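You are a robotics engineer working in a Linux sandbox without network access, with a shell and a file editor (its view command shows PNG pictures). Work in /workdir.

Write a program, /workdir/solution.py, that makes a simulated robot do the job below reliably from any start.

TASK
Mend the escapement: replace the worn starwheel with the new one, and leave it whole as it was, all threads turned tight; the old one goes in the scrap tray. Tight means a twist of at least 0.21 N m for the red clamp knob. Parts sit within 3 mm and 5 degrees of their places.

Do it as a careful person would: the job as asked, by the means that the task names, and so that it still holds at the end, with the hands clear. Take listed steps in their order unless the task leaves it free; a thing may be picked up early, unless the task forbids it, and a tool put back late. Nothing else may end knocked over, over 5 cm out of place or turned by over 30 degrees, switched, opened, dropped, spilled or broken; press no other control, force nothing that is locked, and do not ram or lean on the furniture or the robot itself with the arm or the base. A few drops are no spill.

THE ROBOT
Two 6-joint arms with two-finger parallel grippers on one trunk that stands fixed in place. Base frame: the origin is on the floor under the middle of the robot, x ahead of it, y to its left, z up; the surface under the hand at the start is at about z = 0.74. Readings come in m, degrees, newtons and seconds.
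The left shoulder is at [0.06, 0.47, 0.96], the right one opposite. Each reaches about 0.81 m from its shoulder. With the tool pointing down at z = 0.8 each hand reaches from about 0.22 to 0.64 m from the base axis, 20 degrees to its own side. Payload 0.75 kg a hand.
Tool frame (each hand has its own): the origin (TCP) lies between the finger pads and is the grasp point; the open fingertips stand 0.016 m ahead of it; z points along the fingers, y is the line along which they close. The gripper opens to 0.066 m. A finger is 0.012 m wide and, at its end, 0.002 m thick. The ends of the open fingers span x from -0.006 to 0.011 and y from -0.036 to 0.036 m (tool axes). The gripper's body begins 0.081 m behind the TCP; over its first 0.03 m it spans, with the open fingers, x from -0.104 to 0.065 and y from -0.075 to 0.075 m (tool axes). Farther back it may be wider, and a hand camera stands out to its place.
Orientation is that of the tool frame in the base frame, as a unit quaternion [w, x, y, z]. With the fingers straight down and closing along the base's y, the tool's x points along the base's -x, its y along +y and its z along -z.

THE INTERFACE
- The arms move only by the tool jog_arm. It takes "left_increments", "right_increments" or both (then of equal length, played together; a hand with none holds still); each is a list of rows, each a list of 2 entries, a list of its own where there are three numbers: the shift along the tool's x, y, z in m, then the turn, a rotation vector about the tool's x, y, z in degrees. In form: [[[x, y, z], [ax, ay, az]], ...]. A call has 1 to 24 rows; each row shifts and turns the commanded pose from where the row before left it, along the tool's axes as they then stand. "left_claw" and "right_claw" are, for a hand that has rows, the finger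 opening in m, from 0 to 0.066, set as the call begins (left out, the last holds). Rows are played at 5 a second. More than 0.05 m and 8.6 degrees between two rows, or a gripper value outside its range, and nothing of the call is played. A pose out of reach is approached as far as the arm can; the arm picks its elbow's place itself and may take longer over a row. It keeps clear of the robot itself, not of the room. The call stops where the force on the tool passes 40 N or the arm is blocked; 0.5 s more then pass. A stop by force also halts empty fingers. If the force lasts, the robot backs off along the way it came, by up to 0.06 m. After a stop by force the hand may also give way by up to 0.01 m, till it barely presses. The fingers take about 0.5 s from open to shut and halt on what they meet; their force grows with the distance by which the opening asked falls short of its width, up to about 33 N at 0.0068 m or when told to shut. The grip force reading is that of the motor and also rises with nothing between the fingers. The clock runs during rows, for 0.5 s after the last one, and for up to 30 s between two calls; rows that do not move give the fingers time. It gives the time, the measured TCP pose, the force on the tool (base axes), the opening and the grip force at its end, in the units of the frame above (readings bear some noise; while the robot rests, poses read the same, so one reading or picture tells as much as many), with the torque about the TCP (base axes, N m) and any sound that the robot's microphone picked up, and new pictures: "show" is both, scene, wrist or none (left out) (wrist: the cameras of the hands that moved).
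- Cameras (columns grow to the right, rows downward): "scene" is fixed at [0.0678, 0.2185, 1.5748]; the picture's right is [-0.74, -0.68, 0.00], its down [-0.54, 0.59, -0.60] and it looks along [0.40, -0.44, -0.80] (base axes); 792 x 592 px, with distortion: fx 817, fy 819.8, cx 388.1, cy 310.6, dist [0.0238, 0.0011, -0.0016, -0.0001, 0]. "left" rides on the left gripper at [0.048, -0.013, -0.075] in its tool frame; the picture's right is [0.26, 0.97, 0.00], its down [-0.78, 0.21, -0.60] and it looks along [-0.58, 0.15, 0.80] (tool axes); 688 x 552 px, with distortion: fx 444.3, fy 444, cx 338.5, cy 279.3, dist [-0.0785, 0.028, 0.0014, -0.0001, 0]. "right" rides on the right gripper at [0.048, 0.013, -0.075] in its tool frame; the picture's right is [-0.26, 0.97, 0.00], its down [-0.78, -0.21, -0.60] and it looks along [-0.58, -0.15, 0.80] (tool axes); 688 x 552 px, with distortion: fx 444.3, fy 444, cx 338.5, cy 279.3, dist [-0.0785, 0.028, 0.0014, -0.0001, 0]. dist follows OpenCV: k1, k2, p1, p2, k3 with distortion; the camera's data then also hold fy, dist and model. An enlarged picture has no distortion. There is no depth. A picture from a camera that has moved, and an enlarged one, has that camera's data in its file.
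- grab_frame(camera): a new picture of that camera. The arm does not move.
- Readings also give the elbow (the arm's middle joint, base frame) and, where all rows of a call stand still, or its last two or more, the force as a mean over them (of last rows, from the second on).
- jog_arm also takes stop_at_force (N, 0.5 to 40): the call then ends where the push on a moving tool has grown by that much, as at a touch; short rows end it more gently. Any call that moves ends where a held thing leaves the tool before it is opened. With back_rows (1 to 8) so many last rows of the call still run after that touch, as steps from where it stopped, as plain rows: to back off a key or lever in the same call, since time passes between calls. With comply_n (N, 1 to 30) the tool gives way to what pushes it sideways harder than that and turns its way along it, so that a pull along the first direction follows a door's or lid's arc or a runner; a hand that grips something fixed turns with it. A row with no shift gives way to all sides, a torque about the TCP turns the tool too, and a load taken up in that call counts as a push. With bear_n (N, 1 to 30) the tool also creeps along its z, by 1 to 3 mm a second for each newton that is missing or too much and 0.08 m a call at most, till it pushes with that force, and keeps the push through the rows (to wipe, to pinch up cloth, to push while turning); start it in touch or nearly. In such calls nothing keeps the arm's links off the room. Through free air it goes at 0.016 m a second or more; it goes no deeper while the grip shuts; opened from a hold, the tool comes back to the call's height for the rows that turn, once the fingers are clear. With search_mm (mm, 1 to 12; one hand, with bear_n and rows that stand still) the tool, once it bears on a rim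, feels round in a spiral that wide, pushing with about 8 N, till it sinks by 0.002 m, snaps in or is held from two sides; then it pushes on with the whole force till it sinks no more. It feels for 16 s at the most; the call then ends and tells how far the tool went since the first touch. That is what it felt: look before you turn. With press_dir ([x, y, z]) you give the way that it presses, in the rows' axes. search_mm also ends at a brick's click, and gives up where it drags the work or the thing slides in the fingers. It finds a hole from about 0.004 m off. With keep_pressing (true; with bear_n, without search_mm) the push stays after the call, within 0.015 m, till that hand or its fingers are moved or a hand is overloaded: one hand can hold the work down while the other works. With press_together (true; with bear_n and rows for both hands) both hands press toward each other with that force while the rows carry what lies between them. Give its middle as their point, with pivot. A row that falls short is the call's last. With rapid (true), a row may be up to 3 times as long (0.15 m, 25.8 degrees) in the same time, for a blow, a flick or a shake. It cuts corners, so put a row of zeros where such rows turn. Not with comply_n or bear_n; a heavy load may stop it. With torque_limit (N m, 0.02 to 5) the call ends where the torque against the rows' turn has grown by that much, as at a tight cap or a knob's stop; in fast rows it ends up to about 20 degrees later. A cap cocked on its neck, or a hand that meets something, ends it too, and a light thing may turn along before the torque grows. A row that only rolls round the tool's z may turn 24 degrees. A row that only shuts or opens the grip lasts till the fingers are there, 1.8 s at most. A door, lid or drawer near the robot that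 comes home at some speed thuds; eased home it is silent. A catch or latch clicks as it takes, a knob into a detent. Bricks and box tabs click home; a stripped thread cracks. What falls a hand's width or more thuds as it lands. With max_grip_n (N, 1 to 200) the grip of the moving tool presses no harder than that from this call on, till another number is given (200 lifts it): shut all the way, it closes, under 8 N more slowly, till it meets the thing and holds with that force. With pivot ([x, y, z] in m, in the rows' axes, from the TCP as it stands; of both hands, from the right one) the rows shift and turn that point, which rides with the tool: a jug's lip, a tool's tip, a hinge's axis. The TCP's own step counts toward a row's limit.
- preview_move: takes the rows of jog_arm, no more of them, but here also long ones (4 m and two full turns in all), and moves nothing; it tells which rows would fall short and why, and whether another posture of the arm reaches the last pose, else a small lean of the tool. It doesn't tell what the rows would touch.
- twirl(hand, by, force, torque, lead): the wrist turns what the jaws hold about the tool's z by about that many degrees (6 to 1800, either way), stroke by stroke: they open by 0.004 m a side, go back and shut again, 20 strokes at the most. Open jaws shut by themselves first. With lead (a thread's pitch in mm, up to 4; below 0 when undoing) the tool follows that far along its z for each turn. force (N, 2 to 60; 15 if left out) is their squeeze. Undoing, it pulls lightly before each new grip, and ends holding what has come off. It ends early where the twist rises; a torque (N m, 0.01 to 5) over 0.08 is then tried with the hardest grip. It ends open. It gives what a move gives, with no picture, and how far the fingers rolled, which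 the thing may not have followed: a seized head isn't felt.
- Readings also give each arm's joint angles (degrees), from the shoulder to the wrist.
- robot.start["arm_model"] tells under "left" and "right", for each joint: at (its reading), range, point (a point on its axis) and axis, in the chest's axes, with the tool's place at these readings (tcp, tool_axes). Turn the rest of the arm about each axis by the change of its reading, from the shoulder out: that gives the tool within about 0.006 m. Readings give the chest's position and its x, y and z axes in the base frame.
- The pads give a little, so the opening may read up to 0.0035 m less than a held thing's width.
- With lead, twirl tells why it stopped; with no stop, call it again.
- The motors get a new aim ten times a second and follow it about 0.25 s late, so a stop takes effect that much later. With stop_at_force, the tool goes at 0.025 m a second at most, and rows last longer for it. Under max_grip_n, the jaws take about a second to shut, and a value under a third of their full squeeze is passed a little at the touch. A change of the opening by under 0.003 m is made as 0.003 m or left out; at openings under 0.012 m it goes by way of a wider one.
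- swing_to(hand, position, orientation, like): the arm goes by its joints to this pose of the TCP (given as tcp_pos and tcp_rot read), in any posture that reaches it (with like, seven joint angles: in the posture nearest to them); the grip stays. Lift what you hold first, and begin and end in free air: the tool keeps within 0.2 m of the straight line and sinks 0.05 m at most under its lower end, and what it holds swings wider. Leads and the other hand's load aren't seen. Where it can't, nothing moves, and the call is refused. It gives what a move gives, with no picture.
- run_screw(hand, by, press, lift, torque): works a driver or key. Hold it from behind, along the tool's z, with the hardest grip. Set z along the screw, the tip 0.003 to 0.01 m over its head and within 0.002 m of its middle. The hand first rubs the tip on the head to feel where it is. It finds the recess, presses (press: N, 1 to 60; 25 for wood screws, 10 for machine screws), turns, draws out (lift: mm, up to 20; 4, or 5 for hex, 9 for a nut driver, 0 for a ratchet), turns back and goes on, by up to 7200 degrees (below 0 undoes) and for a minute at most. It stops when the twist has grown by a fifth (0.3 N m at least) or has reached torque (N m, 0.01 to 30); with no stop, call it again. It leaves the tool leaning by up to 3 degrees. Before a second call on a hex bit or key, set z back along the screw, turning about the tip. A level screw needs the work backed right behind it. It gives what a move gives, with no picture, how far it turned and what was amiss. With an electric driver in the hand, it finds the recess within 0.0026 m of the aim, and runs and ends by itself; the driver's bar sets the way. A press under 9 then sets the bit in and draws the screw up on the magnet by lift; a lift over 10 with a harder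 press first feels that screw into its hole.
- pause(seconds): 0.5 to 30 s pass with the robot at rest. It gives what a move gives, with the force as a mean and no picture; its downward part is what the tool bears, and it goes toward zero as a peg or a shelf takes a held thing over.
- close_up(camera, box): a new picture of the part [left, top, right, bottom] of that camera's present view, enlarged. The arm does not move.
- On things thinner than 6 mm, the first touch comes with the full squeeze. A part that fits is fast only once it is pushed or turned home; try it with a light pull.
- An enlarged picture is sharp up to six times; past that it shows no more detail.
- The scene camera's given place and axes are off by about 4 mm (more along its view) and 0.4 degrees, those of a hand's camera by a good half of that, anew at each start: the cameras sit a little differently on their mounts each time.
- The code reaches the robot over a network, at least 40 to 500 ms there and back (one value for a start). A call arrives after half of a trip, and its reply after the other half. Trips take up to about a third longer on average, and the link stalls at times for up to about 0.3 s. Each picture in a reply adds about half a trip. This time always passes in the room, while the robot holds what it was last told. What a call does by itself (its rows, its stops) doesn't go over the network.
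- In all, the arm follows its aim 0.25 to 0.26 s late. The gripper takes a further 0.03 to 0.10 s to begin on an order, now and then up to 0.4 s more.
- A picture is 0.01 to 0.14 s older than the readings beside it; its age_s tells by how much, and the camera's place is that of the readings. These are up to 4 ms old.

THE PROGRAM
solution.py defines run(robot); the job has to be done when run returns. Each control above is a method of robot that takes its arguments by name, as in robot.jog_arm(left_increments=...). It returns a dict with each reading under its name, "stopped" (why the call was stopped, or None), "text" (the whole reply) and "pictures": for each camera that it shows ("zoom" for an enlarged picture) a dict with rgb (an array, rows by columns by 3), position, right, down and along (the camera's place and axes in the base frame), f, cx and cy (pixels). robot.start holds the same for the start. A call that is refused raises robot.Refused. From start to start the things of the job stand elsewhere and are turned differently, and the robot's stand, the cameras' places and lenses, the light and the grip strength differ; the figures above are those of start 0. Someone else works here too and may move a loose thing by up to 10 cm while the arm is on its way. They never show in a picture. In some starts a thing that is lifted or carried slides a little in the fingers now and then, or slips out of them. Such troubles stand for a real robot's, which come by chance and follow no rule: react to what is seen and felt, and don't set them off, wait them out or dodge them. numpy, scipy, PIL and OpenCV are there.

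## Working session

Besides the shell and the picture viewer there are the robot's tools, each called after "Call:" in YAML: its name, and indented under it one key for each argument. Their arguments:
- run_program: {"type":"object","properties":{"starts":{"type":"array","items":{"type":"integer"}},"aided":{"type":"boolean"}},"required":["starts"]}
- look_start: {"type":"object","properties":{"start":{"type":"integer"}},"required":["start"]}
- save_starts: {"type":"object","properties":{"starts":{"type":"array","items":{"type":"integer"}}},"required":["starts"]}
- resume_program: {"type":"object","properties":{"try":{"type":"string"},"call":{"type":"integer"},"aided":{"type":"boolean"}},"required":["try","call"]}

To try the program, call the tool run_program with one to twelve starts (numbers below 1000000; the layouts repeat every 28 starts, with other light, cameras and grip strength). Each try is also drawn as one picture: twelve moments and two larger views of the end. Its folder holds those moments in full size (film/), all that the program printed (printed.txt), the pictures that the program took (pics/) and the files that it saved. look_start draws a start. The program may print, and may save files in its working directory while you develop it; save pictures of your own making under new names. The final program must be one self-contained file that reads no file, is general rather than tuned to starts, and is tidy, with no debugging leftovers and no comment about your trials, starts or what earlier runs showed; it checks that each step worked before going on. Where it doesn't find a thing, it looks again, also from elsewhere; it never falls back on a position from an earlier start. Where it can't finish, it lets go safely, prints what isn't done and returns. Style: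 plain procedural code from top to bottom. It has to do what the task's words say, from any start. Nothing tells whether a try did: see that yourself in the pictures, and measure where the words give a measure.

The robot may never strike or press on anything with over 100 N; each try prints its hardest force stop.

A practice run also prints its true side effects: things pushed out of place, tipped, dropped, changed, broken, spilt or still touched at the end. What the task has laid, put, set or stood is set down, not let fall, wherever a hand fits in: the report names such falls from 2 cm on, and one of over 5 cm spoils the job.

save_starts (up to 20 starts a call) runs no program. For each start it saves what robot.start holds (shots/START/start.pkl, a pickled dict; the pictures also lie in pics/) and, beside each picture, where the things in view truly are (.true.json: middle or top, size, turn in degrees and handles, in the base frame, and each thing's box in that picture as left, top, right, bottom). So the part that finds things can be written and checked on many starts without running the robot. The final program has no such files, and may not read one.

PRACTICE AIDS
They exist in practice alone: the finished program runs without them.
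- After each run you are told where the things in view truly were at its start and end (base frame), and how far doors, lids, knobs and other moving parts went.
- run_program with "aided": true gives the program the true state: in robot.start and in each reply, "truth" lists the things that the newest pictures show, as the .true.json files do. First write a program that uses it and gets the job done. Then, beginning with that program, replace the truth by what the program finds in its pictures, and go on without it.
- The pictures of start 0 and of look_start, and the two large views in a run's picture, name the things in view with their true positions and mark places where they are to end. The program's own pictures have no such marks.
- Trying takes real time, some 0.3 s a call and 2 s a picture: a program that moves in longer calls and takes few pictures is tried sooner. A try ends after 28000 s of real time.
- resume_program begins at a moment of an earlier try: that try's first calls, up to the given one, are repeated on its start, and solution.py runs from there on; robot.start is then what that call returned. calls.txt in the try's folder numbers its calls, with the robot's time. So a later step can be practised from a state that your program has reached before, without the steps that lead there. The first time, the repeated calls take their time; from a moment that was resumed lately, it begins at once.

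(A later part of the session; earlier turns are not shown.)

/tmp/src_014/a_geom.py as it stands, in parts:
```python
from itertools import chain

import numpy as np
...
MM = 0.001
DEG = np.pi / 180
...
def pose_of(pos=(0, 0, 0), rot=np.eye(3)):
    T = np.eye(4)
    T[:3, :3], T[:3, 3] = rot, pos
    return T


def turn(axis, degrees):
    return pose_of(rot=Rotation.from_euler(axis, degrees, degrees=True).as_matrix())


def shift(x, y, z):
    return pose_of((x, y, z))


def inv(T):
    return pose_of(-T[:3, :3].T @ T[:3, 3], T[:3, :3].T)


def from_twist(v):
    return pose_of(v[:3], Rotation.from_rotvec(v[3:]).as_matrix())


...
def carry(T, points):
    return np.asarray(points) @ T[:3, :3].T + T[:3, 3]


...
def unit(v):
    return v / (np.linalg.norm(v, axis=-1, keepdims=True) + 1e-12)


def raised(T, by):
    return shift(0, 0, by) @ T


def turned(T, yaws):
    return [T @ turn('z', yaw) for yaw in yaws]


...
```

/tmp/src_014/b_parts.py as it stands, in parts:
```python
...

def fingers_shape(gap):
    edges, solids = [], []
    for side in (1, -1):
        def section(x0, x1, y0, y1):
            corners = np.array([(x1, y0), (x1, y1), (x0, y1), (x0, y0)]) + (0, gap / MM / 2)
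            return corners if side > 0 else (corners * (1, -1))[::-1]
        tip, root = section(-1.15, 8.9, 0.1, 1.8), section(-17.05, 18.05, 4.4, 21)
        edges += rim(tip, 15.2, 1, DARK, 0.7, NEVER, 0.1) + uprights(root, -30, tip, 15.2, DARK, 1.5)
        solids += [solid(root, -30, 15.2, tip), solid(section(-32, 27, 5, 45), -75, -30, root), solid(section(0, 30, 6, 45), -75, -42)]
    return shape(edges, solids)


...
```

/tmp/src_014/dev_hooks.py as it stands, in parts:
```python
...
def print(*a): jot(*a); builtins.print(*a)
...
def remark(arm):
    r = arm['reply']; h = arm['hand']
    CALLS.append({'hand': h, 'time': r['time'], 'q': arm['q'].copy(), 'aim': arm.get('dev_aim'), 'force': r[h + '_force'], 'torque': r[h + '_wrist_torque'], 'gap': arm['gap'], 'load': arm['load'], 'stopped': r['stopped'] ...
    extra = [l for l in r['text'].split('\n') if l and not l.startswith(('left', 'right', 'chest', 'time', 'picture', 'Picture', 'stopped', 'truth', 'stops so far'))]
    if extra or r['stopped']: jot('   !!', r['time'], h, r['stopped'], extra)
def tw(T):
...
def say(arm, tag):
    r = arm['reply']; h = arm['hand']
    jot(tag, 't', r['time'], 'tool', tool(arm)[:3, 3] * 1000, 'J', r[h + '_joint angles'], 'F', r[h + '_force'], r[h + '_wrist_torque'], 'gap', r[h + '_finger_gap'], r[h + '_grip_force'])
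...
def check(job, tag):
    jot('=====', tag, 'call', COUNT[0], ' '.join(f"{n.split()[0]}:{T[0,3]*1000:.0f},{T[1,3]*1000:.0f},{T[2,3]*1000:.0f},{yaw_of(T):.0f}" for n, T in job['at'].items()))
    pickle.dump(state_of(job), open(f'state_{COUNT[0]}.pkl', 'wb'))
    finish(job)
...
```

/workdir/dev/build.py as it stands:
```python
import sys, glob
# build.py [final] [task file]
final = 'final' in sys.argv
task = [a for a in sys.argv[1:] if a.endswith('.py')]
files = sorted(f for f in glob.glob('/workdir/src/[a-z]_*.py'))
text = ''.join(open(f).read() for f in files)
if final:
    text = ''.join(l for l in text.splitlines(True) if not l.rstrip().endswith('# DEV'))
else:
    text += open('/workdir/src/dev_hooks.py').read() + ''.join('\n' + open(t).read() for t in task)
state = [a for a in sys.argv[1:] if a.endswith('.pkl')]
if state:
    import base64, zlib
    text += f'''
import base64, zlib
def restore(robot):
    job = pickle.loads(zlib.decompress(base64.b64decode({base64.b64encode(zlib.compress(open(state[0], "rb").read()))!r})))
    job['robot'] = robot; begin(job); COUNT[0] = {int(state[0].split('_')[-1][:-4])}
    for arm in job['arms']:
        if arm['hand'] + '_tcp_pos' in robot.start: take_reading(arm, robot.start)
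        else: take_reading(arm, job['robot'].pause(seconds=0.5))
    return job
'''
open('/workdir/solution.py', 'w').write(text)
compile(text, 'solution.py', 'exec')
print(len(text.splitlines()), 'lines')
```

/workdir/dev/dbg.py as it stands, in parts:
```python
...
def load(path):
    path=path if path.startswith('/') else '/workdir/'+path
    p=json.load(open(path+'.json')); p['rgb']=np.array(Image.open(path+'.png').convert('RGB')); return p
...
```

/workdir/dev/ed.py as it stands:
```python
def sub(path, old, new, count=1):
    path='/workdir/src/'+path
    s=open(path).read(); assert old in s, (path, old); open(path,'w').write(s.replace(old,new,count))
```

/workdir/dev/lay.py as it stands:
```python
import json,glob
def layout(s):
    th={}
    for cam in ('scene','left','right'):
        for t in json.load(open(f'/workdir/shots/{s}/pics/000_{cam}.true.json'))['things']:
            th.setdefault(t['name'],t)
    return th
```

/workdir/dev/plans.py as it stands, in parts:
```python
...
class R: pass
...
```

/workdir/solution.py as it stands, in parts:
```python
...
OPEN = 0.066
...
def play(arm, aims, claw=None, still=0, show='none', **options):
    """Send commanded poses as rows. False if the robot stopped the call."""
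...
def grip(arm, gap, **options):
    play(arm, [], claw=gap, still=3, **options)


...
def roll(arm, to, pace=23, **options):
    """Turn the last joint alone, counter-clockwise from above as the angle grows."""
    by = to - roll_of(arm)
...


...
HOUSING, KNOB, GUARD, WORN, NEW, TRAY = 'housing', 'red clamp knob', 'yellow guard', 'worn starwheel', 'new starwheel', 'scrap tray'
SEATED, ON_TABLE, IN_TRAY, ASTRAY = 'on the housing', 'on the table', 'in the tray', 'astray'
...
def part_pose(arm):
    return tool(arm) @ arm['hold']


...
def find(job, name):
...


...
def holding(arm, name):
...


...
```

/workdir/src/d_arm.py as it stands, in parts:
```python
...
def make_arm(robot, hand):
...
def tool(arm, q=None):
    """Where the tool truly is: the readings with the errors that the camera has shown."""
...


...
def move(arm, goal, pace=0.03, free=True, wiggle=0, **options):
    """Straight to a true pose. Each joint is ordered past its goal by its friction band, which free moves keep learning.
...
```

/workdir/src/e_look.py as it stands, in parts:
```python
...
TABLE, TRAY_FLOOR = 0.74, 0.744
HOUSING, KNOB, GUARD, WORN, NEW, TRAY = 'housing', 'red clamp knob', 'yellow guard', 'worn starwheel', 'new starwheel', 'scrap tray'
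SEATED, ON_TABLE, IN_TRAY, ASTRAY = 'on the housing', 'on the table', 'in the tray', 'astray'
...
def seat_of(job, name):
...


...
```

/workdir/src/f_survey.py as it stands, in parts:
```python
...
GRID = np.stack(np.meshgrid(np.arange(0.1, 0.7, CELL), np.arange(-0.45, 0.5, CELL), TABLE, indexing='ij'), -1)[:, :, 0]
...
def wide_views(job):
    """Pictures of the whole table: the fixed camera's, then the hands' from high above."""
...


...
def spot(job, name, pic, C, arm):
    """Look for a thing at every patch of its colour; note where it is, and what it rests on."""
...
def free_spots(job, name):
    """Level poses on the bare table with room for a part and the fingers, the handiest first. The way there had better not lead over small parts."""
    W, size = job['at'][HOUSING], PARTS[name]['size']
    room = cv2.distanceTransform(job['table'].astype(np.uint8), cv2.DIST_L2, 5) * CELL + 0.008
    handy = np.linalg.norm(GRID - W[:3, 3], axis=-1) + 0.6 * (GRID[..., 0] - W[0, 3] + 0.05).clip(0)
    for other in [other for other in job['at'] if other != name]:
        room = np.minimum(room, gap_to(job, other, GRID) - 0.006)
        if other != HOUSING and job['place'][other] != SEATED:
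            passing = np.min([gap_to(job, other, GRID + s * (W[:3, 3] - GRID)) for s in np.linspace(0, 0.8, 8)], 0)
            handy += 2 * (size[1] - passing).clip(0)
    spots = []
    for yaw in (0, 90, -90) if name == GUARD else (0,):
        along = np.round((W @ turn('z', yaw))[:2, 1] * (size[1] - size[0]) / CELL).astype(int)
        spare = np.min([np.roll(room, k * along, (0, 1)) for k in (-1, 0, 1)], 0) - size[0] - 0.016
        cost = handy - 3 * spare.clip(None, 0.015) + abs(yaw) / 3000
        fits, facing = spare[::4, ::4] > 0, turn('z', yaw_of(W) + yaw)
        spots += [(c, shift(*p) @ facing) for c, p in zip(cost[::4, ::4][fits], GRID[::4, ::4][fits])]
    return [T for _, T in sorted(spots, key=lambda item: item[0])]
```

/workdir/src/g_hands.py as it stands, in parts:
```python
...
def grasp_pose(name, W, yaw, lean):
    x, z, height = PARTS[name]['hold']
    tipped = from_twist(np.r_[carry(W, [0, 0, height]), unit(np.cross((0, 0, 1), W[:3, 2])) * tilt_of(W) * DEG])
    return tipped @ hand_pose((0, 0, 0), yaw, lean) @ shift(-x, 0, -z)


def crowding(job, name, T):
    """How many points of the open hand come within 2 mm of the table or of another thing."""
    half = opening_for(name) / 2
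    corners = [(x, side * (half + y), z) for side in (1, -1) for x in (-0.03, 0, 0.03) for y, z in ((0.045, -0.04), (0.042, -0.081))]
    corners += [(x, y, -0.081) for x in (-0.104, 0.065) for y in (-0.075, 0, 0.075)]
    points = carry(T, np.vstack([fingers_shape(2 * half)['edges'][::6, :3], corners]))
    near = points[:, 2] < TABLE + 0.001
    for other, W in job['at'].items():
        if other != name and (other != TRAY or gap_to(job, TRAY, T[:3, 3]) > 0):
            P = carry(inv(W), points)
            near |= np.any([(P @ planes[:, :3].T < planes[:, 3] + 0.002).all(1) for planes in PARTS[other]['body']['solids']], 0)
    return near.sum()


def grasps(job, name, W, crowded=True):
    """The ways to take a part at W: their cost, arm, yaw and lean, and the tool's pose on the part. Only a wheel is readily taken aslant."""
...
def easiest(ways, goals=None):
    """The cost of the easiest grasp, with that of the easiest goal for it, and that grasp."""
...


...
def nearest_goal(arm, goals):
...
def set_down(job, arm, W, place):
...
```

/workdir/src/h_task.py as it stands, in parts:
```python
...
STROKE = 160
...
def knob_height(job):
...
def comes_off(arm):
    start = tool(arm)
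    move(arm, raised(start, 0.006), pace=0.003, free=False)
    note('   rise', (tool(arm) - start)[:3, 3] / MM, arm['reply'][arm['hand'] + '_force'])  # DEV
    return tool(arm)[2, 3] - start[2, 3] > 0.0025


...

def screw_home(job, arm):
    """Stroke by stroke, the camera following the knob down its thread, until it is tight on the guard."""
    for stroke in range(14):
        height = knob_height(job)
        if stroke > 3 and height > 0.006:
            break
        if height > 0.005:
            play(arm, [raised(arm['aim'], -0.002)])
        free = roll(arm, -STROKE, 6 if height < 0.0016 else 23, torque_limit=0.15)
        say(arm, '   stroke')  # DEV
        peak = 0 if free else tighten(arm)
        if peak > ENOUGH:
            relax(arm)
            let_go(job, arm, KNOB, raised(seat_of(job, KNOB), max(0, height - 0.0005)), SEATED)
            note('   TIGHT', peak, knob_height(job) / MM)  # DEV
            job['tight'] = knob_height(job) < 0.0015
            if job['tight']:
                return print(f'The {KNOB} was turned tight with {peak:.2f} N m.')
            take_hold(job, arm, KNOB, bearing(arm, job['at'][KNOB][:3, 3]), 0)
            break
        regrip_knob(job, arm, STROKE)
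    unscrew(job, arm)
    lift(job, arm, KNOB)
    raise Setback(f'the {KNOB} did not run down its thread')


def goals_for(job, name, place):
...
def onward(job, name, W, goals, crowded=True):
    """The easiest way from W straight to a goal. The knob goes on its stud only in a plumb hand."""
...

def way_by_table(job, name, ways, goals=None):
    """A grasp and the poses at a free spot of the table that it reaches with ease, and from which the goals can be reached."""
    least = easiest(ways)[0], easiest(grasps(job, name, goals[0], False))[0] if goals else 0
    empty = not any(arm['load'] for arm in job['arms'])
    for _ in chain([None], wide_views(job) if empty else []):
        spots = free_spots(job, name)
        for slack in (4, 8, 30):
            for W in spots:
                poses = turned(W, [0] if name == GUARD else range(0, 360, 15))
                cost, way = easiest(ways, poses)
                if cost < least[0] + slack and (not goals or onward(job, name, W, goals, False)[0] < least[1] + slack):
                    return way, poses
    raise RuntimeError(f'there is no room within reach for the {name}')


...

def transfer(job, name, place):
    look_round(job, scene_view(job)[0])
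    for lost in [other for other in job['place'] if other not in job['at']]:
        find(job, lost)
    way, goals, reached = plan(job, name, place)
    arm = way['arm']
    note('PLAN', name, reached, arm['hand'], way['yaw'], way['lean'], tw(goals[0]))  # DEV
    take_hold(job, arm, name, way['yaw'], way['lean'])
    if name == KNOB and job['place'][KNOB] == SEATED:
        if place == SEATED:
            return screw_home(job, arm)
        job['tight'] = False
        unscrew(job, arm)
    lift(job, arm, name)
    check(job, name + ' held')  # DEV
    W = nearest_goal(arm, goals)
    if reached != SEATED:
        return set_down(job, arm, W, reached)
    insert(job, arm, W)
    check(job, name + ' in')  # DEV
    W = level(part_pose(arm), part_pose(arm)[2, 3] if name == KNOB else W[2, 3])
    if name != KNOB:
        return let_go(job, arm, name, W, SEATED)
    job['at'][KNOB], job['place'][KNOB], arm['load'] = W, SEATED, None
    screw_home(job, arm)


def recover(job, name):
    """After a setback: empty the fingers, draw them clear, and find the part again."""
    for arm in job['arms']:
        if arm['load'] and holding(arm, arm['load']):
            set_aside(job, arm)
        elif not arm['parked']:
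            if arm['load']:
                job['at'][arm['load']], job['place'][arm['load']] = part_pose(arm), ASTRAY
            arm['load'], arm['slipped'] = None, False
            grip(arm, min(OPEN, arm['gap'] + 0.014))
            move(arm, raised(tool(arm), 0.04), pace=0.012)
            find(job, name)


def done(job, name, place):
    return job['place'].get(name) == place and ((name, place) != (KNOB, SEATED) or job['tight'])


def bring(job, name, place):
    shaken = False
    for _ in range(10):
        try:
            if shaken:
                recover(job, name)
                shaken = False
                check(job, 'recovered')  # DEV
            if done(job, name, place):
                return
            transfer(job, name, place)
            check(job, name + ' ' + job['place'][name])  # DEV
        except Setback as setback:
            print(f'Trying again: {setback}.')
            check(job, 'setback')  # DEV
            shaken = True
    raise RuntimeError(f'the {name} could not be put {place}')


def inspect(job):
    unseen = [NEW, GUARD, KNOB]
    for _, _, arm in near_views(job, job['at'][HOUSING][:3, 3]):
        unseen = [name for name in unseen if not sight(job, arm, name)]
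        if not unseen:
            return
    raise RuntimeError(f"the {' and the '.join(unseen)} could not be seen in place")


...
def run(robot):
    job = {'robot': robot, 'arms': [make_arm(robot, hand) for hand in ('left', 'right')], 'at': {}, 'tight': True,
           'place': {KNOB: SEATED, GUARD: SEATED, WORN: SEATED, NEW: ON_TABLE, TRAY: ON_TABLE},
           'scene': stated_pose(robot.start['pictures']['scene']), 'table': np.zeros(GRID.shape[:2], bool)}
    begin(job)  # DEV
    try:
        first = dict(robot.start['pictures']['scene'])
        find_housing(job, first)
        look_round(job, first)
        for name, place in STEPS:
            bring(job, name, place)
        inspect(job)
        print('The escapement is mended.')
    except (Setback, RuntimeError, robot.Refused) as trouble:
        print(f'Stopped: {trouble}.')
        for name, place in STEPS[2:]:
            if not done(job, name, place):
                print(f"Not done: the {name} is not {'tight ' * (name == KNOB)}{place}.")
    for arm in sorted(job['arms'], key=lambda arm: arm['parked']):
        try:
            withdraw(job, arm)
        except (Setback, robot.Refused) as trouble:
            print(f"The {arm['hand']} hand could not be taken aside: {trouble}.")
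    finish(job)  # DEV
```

```bash
cd /workdir && python - <<'E'
exec(open('dev/ed.py').read())
sub('a_geom.py','''    return pose_of(rot=Rotation.from_euler(axis, degrees, degrees=True).as_matrix())''','''    return from_twist(np.eye(6)[3 + 'xyz'.index(axis)] * degrees * DEG)''')
sub('a_geom.py','''pose_of(v[:3], Rotation.from_rotvec(v[3:]).as_matrix())''','''pose_of(v[:3], cv2.Rodrigues(np.array(v[3:], float))[0])''')
sub('f_survey.py',"0.6 * (GRID[..., 0] - W[0, 3] + 0.05).clip(0)\n","0.6 * (GRID[..., 0] - W[0, 3] + 0.05).clip(0) + 3 * (STAND + 0.115 - GRID[..., 0]).clip(0)\n")
s=open('src/h_task.py').read()
a=s.index('def way_by_table('); b=s.index('def transfer')
s=s[:a]+'''def least_cost(job, name, ways, goals):
    return easiest(ways)[0] + (easiest(grasps(job, name, goals[0], False))[0] if goals else 0)


def way_by_table(job, name, ways, goals=None):
    """The handiest free spot of the table that one of the grasps reaches with ease, and from which the goals can be reached.
    Gives the cost of the whole way, the grasp and the poses at that spot."""
    least, found = least_cost(job, name, ways, goals), (np.inf, None, None)
    for W in free_spots(job, name):
        poses = turned(W, [0] if name == GUARD else range(0, 360, 15))
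        cost, way = easiest(ways, poses)
        if goals and cost < found[0] - 1:
            cost += onward(job, name, W, goals, False)[0]
        if cost < found[0] - 1:
            found = cost, way, poses
        if cost < least + (5 if goals else 3):
            break
    return found


def set_aside(job, arm):
    name = arm['load']
    move(arm, raised(tool(arm), 0.02), pace=0.006, free=False)
    _, way, poses = way_by_table(job, name, [{'cost': 0, 'arm': arm, 'on': inv(arm['hold'])}])
    if not way:
        raise RuntimeError(f'there is no room within reach for the {name}')
    set_down(job, arm, nearest_goal(arm, poses), ON_TABLE)


def plan(job, name, place):
    """A grasp, its goals and their place: the part's own, or a spot of the table if no hand reaches both ends with ease."""
    W = job['at'][name]
    ways, goals = grasps(job, name, W), None if place == ON_TABLE else goals_for(job, name, place)
    cost, way = onward(job, name, W, goals) if goals else (np.inf, None)
    if cost < least_cost(job, name, ways, goals) + 7:
        return way, goals, place
    for _ in chain([None], wide_views(job) if ways else []):
        detour, first, poses = way_by_table(job, name, ways, goals)
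        if way or first:
            return (way, goals, place) if cost < detour + 4 else (first, poses, ON_TABLE)
    raise RuntimeError(f'no way within reach was found for the {name}')


'''+s[b:]
open('src/h_task.py','w').write(s)
sub('h_task.py',"'at': {}, 'tight': True,","'at': {}, 'tried': [], 'tight': True,")
E
cat >> dev/plans.py <<'E'
E
python - <<'E'
import sys
sys.argv=['x']
exec(open('/workdir/dev/plans.py').read())
r=R(); r.start=pickle.load(open(f'/workdir/shots/5/start.pkl','rb'))
job={'arms':[make_arm(r,h) for h in ('left','right')],'at':{HOUSING:shift(.44,.02,TABLE)},'tried':[]}
W=seat_of(job,WORN)
for w in grasps(job,WORN,W):
    if w['arm']['hand']=='right' and 30<w['yaw']<90: print(w['yaw'],w['lean'],round(float(w['cost']),1),crowding(job,WORN,W@w['on']))
E
```

```text
45.0 5 15.9 0
45.0 10 9.8 2
45.0 15 8.2 3
60.0 5 15.9 0
60.0 10 9.8 2
60.0 15 8.2 3
75.0 5 17.2 0
75.0 10 11.4 2
75.0 15 9.1 3
```

```bash
cd /workdir && python - <<'E'
exec(open('dev/ed.py').read())
sub('g_hands.py',"carry(W, [0, 0, height]), unit(","carry(W, [0, 0, height + 0.1 * MM * abs(lean)]), unit(")
E
(python dev/plans.py $(seq 0 13) > /tmp/p1 & python dev/plans.py $(seq 14 27) > /tmp/p2; wait); cat /tmp/p1 /tmp/p2
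```

```text
0 red>tab R45/0 551,516 @33,-3 | yel>tab R-90/-12 548,436 @33,-17 | wor>tra R45/5 567,456 | new>hou L-45/15 490,578 | yel>hou R0/0 405,581 | red>hou R60/0 516,551 9s
1 red>tab R60/0 557,537 @28,2 | yel>tab R-90/-12 554,478 @34,-12 | wor>tra R60/5 577,476 | new>hou L0/0 332,561 | yel>hou R0/0 450,590 | red>hou R60/0 537,557 11s
2 red>tab R45/0 516,474 @33,-8 | yel>tab R90/-12 579,417 @32,-19 | wor>tra R45/0 548,463 | new>tab L-45/0 562,535 @31,0 | new>hou R45/0 535,548 | yel>hou R90/0 383,547 | red>hou R60/0 474,516 10s
3 red>tab R45/0 518,492 @28,-3 | yel>tab L90/-12 562,478 @34,12 | wor>tra R60/0 554,411 | new>hou R0/0 564,553 | yel>tab L-180/0 447,454 @27,7 | yel>hou R90/0 581,552 | red>hou R60/0 492,518 18s
4 red>tab R45/0 481,448 @28,-8 | yel>tab R90/-12 548,579 @28,2 | wor>tra R45/0 515,381 | new>tab L-45/0 517,509 @37,7 | new>hou R60/15 572,462 | yel>hou R90/0 539,514 | red>hou R60/0 448,481 11s
5 red>tab R45/0 588,560 @33,2 | yel>tab L90/-12 555,454 @29,11 | wor>tra R45/15 570,477 | new>hou L-45/5 424,575 | yel>hou L0/0 428,588 | red>hou R60/0 560,588 7s
6 red>tab R45/0 588,551 @33,1 | yel>tab L90/-12 555,481 @39,17 | wor>tra R45/15 570,484 | new>hou L-45/5 434,575 | yel>hou L0/0 447,588 | red>hou R60/0 551,588 7s
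7 red>tab R60/0 557,537 @28,2 | yel>tab R-90/-12 554,446 @29,-12 | wor>tra R60/5 577,436 | new>hou L-60/0 388,562 | yel>hou R0/0 420,590 | red>hou R60/0 537,557 10s
8 red>tab L-45/0 585,474 @38,12 | yel>tab L-90/-12 585,422 @37,23 | wor>tab L-45/0 558,527 @36,4 | wor>tra R60/10 559,575 | new>hou L-30/0 441,558 | yel>hou L-90/0 393,557 | red>hou L-45/0 474,585 10s
9 red>tab L-45/0 516,413 @28,12 | yel>tab L-90/-12 516,542 @28,2 | wor>tab L-45/5 467,573 @37,-3 | wor>tra R60/10 505,569 | new>hou L-45/0 405,485 | yel>hou L-90/0 503,483 | red>hou L-60/0 413,516 10s
10 red>tab R60/0 557,537 @28,2 | yel>tab R-90/-12 554,465 @32,-12 | wor>tra R60/5 577,443 | new>hou L-45/0 433,562 | yel>hou R0/0 437,590 | red>hou R60/0 537,557 11s
11 red>tab R45/0 551,516 @33,-3 | yel>tab R-90/-12 548,429 @30,-15 | wor>tra R45/5 567,434 | new>hou L-45/15 475,578 | yel>hou R0/0 401,581 | red>hou R60/0 516,551 7s
12 red>tab R60/0 557,537 @28,2 | yel>tab L90/-12 523,443 @34,17 | wor>tra R60/5 577,516 | new>hou R60/5 429,577 | yel>hou L-180/0 409,561 | red>hou R60/0 537,557 7s
13 red>tab L-45/0 585,474 @38,12 | yel>tab L-90/-12 585,574 @35,2 | wor>tab L-45/0 558,416 @28,12 | wor>tra R75/15 579,569 | new>hou L-30/0 379,558 | yel>hou L-90/0 537,557 | red>hou L-45/0 474,585 14s
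14 red>tab R60/0 557,537 @28,2 | yel>tab R-90/-12 554,471 @34,-13 | wor>tra R60/5 577,547 | new>hou L-60/0 450,562 | yel>hou R0/0 442,590 | red>hou R60/0 537,557 17s
15 red>tab L-45/0 516,413 @28,12 | yel>tab L-90/-12 516,542 @28,2 | wor>tab L-45/10 449,578 @28,-10 | wor>tra R60/0 434,523 | new>hou L-45/0 380,485 | yel>hou L-90/0 503,483 | red>hou L-60/0 413,516 23s
16 red>tab L-45/0 587,483 @33,7 | yel>tab L-90/-12 587,425 @32,18 | wor>tab L-45/0 556,544 @31,-1 | wor>tra R60/0 526,541 | new>hou L-45/0 504,556 | yel>hou L-90/0 391,554 | red>hou L-60/0 483,587 11s
17 red>tab L-60/0 527,347 @29,21 | yel>tab L-90/-12 527,577 @46,10 | wor>tra R60/10 576,509 | new>hou L-60/0 574,492 | yel>hou L-90/0 546,491 | red>hou L-45/0 347,527 9s
18 red>tab R45/0 516,474 @33,-8 | yel>tab R90/-12 579,417 @32,-19 | wor>tra R45/0 548,506 | new>hou R45/0 506,548 | yel>hou R90/0 384,547 | red>hou R60/0 474,516 8s
19 red>tab R45/0 551,516 @33,-3 | yel>tab R-90/-12 548,429 @31,-16 | wor>tra R45/5 567,462 | new>hou L-45/15 431,578 | yel>hou R0/0 400,581 | red>hou R60/0 516,551 8s
20 red>tab R45/0 551,516 @33,-3 | yel>tab R-90/-12 548,429 @30,-15 | wor>tra R45/5 567,415 | new>hou L-45/15 487,578 | yel>hou R0/0 401,581 | red>hou R60/0 516,551 7s
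21 red>tab R45/0 588,559 @33,2 | yel>tab L90/-12 555,481 @39,17 | wor>tra R45/15 570,392 | new>hou L-30/5 392,576 | yel>hou L0/0 447,588 | red>hou R60/0 559,588 7s
22 red>tab R45/0 551,516 @33,-3 | yel>tab R-90/-12 548,481 @39,-17 | wor>tra R45/5 567,499 | new>hou L-60/15 357,578 | yel>hou R0/0 447,581 | red>hou R60/0 516,551 8s
23 red>tab L-45/0 550,474 @33,8 | yel>tab L-90/-12 549,426 @39,27 | wor>tab L-45/0 521,545 @33,0 | wor>tra R60/0 545,558 | new>hou L-45/0 393,521 | yel>hou L0/0 388,519 | red>hou L-60/0 474,550 9s
24 red>tab R60/0 487,386 @29,-16 | yel>tab R90/-12 561,577 @46,-10 | wor>tra R60/0 525,354 | new>hou L-45/0 516,577 | yel>hou R90/0 546,524 | red>hou R60/0 386,487 8s
25 red>tab R60/0 529,419 @29,-12 | yel>tab L-90/-12 570,409 @32,20 | wor>tra R60/0 568,474 | new>hou L0/0 408,533 | yel>hou L-90/0 376,533 | red>hou R60/0 419,529 7s
26 red>tab R60/0 487,383 @27,-15 | yel>tab R90/-12 561,577 @45,-9 | wor>tra R60/0 525,402 | new>hou L-60/0 442,577 | yel>hou R90/0 546,524 | red>hou R30/0 383,487 7s
27 red>tab R45/0 551,516 @33,-3 | yel>tab R-90/-12 548,436 @33,-17 | wor>tra R45/5 567,497 | new>hou L-45/15 588,578 | yel>hou R0/0 405,581 | red>hou R60/0 516,551 6s
```

```bash
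cd /workdir && python - <<'E'
exec(open('dev/ed.py').read())
sub('g_hands.py','''    """How many points of the open hand come within 2 mm of the table or of another thing."""''','''    """How many points of the open hand touch the table or come within 2 mm of another thing's side."""''')
sub('g_hands.py',"points = carry(T, np.vstack([fingers_shape(2 * half)['edges'][::6, :3], corners]))\n    near = points[:, 2] < TABLE + 0.001","points = carry(raised(T, 0.0015), np.vstack([fingers_shape(2 * half)['edges'][::6, :3], corners]))\n    near = points[:, 2] < TABLE + 0.002")
sub('b_parts.py',"def fingers_shape(gap):","@lru_cache\ndef fingers_shape(gap):")
sub('a_geom.py',"from itertools import chain\n","from functools import lru_cache\nfrom itertools import chain\n")
E
(python dev/plans.py $(seq 0 13) > /tmp/p1 & python dev/plans.py $(seq 14 27) > /tmp/p2; wait); cat /tmp/p1 /tmp/p2
```

```text
0 red>tab R45/0 551,516 @33,-3 | yel>tab R90/0 584,422 @32,-14 | wor>tra R45/5 567,456 | new>hou L-45/15 490,578 | yel>hou R90/0 422,584 | red>hou R60/0 516,551 2s
1 red>tab R60/0 557,537 @28,2 | yel>tab L-90/0 561,390 @34,20 | wor>tra R60/5 577,476 | new>hou L0/0 332,561 | yel>hou L-90/0 390,561 | red>hou R60/0 537,557 2s
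2 red>tab R45/0 516,474 @33,-8 | yel>tab R90/0 547,383 @32,-19 | wor>tra R45/0 548,463 | new>tab L-45/0 562,535 @31,0 | new>hou R45/0 535,548 | yel>hou R90/0 383,547 | red>hou R60/0 474,516 4s
3 red>tab R45/0 518,492 @28,-3 | yel>tab R90/0 552,407 @28,-13 | wor>tra R60/0 554,411 | new>hou R0/0 564,553 | yel>hou R90/0 407,552 | red>hou R60/0 492,518 2s
4 red>tab R45/0 481,448 @28,-8 | yel>tab R90/0 514,539 @28,2 | wor>tra R45/0 515,381 | new>tab L-45/0 517,509 @37,7 | new>hou R60/15 572,462 | yel>hou R90/0 539,514 | red>hou R60/0 448,481 4s
5 red>tab R45/0 588,560 @33,2 | yel>tab L-90/0 591,426 @30,12 | wor>tra R45/15 570,477 | new>hou L-45/5 424,575 | yel>hou L-90/0 426,591 | red>hou R60/0 560,588 2s
6 red>tab R45/0 588,551 @33,1 | yel>tab L-90/0 591,428 @39,20 | wor>tra R45/15 570,484 | new>hou L-45/5 434,575 | yel>hou L-90/0 428,591 | red>hou R60/0 551,588 2s
7 red>tab R60/0 557,537 @28,2 | yel>tab L-90/0 560,412 @37,20 | wor>tra R60/5 577,436 | new>hou L-60/0 388,562 | yel>hou L-90/0 412,560 | red>hou R60/0 537,557 2s
8 red>tab L-45/0 585,474 @38,12 | yel>tab L-90/0 557,556 @37,1 | wor>tab L-45/0 558,451 @28,8 | wor>tra R75/10 559,575 | new>hou L-30/0 441,558 | yel>hou L-90/0 556,557 | red>hou L-45/0 474,585 17s
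9 red>tab L-45/0 516,413 @28,12 | yel>tab L-90/0 483,503 @28,2 | wor>tab L-45/5 467,573 @37,-3 | wor>tra R60/10 505,569 | new>hou L-45/0 405,485 | yel>hou L-90/0 503,483 | red>hou L-60/0 413,516 4s
10 red>tab R60/0 557,537 @28,2 | yel>tab L-90/0 560,415 @28,12 | wor>tra R60/5 577,443 | new>hou L-45/0 433,562 | yel>hou L-90/0 415,560 | red>hou R60/0 537,557 2s
11 red>tab R45/0 551,516 @33,-3 | yel>tab R90/0 584,422 @32,-14 | wor>tra R45/5 567,434 | new>hou L-45/15 475,578 | yel>hou R90/0 422,584 | red>hou R60/0 516,551 2s
12 red>tab R60/0 557,537 @28,2 | yel>tab L-90/0 561,415 @28,12 | wor>tra R60/5 577,516 | new>hou R60/5 429,577 | yel>hou L-90/0 415,561 | red>hou R60/0 537,557 3s
13 red>tab L-45/0 585,474 @38,12 | yel>tab L-90/0 557,556 @37,1 | wor>tab L-45/0 558,451 @28,8 | wor>tra R75/15 542,569 | new>hou L-30/0 379,558 | yel>hou L-90/0 556,557 | red>hou L-45/0 474,585 12s
14 red>tab R60/0 557,537 @28,2 | yel>tab L-90/0 560,447 @39,17 | wor>tra R60/5 577,547 | new>hou L-60/0 450,562 | yel>hou L0/0 447,560 | red>hou R60/0 537,557 3s
15 red>tab L-45/0 516,413 @28,12 | yel>tab L-90/0 483,503 @28,2 | wor>tab L-45/10 449,578 @28,-10 | wor>tra R60/0 434,523 | new>hou L-45/0 380,485 | yel>hou L-90/0 503,483 | red>hou L-60/0 413,516 15s
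16 red>tab L-45/0 587,483 @33,7 | yel>tab L-90/0 554,574 @32,-4 | wor>tab L-45/0 556,417 @28,12 | wor>tra R75/15 579,488 | new>hou L-45/0 504,556 | yel>hou L-90/0 574,554 | red>hou L-60/0 483,587 22s
17 red>tab L-60/0 527,347 @29,21 | yel>tab L-90/0 491,560 @46,8 | wor>tra R60/10 576,509 | new>hou L-60/0 574,492 | yel>hou L-90/0 560,491 | red>hou L-45/0 347,527 2s
18 red>tab R45/0 516,474 @33,-8 | yel>tab R90/0 547,384 @32,-19 | wor>tra R45/0 548,506 | new>hou R45/0 506,548 | yel>hou R90/0 384,547 | red>hou R60/0 474,516 2s
19 red>tab R45/0 551,516 @33,-3 | yel>tab R90/0 584,422 @32,-14 | wor>tra R45/5 567,462 | new>hou L-45/15 431,578 | yel>hou R90/0 422,584 | red>hou R60/0 516,551 2s
20 red>tab R45/0 551,516 @33,-3 | yel>tab R90/0 584,422 @32,-14 | wor>tra R45/5 567,415 | new>hou L-45/15 487,578 | yel>hou R90/0 422,584 | red>hou R60/0 516,551 2s
21 red>tab R45/0 588,559 @33,2 | yel>tab L-90/0 591,428 @39,20 | wor>tra R45/15 570,392 | new>hou L-30/5 392,576 | yel>hou L-90/0 428,591 | red>hou R60/0 559,588 2s
22 red>tab R45/0 551,516 @33,-3 | yel>tab R90/0 584,422 @32,-14 | wor>tra R45/5 567,499 | new>hou L-60/15 357,578 | yel>hou R90/0 422,584 | red>hou R60/0 516,551 2s
23 red>tab L-45/0 550,474 @33,8 | yel>tab L-90/0 519,388 @39,27 | wor>tab L-45/0 521,545 @33,0 | wor>tra R60/0 545,558 | new>hou L-45/0 393,521 | yel>hou L0/0 388,519 | red>hou L-60/0 474,550 3s
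24 red>tab R60/0 487,386 @29,-16 | yel>tab L-90/0 576,396 @29,15 | wor>tra R60/0 525,354 | new>hou L-45/0 516,577 | yel>hou L-90/0 396,576 | red>hou R60/0 386,487 2s
25 red>tab R60/0 529,419 @29,-12 | yel>tab L-90/0 533,376 @32,20 | wor>tra R60/0 568,474 | new>hou L0/0 408,533 | yel>hou L-90/0 376,533 | red>hou R60/0 419,529 2s
26 red>tab R60/0 487,383 @27,-15 | yel>tab L-90/0 576,393 @27,14 | wor>tra R60/0 525,402 | new>hou L-60/0 442,577 | yel>hou L-90/0 393,576 | red>hou R30/0 383,487 2s
27 red>tab R45/0 551,516 @33,-3 | yel>tab R90/0 584,422 @32,-14 | wor>tra R45/5 567,497 | new>hou L-45/15 588,578 | yel>hou R90/0 422,584 | red>hou R60/0 516,551 2s
```

```bash
cd /workdir && python - <<'E'
exec(open('dev/ed.py').read())
sub('h_task.py',"start[2, 3] > 0.0025","start[2, 3] > 0.0012")
sub('h_task.py','''        height = knob_height(job)
        if stroke > 3 and height > 0.006:
            break
        if height > 0.005:
            play(arm, [raised(arm['aim'], -0.002)])
        free = roll(arm, -STROKE, 6 if height < 0.0016 else 23, torque_limit=0.15)
        say(arm, '   stroke')  # DEV
''','''        height, z = knob_height(job), tool(arm)[2, 3]
        if stroke > 3 and height > 0.0055:
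            break
        if height > 0.005:
            bear_down(arm, z)
        free = roll(arm, -STROKE, 6 if height < 0.0016 else 23, torque_limit=0.15)
        say(arm, '   stroke')  # DEV
        if tool(arm)[2, 3] > z + 0.001:
            bear_down(arm, z)
''')
sub('h_task.py','''def screw_home(''','''def bear_down(arm, z):
    """Until its thread has caught, the knob is pressed lightly on the stud; z is the hand's height when it last rested there."""
    move(arm, raised(tool(arm), z - tool(arm)[2, 3] - 0.003), pace=0.003, free=False)


def screw_home(''')
s=open('src/h_task.py').read()
a=s.index('def recover('); b=s.index('def inspect')
s=s[:a]+'''def recover(job, name):
    """After a setback: empty the fingers, draw them clear, and find the part again."""
    for arm in job['arms']:
        if arm['load'] and holding(arm, arm['load']):
            set_aside(job, arm)
        elif not arm['parked']:
            if arm['load']:
                job['at'][arm['load']], job['place'][arm['load']] = part_pose(arm), ASTRAY
            arm['load'], arm['slipped'], arm['placed'] = None, False, False
            grip(arm, min(OPEN, arm['gap'] + 0.014))
            move(arm, raised(tool(arm), 0.04), pace=0.012)
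            find(job, name)


def done(job, name, place):
    return job['place'].get(name) == place and ((name, place) != (KNOB, SEATED) or job['tight'])


def bring(job, name, place):
    shaken = False
    for _ in range(12):
        try:
            if shaken:
                recover(job, name)
                shaken = False
                check(job, 'recovered')  # DEV
            if not done(job, name, place):
                transfer(job, name, place)
                check(job, name + ' ' + job['place'][name])  # DEV
            if done(job, name, place):
                return
        except Setback as setback:
            print(f'Trying again: {setback}.')
            check(job, 'setback')  # DEV
            shaken = True
    raise RuntimeError(f'the {name} could not be put {place}')


'''+s[b:]
open('src/h_task.py','w').write(s)
sub('dev_hooks.py',"    if extra or r['stopped']:","    extra += [l[:200] for l in r['text'].split('\\n') if 'out of reach' in l]\n    if extra or r['stopped']:")
E
python dev/build.py; python -m pyflakes solution.py 2>/dev/null | head
```

```text
1429 lines
```

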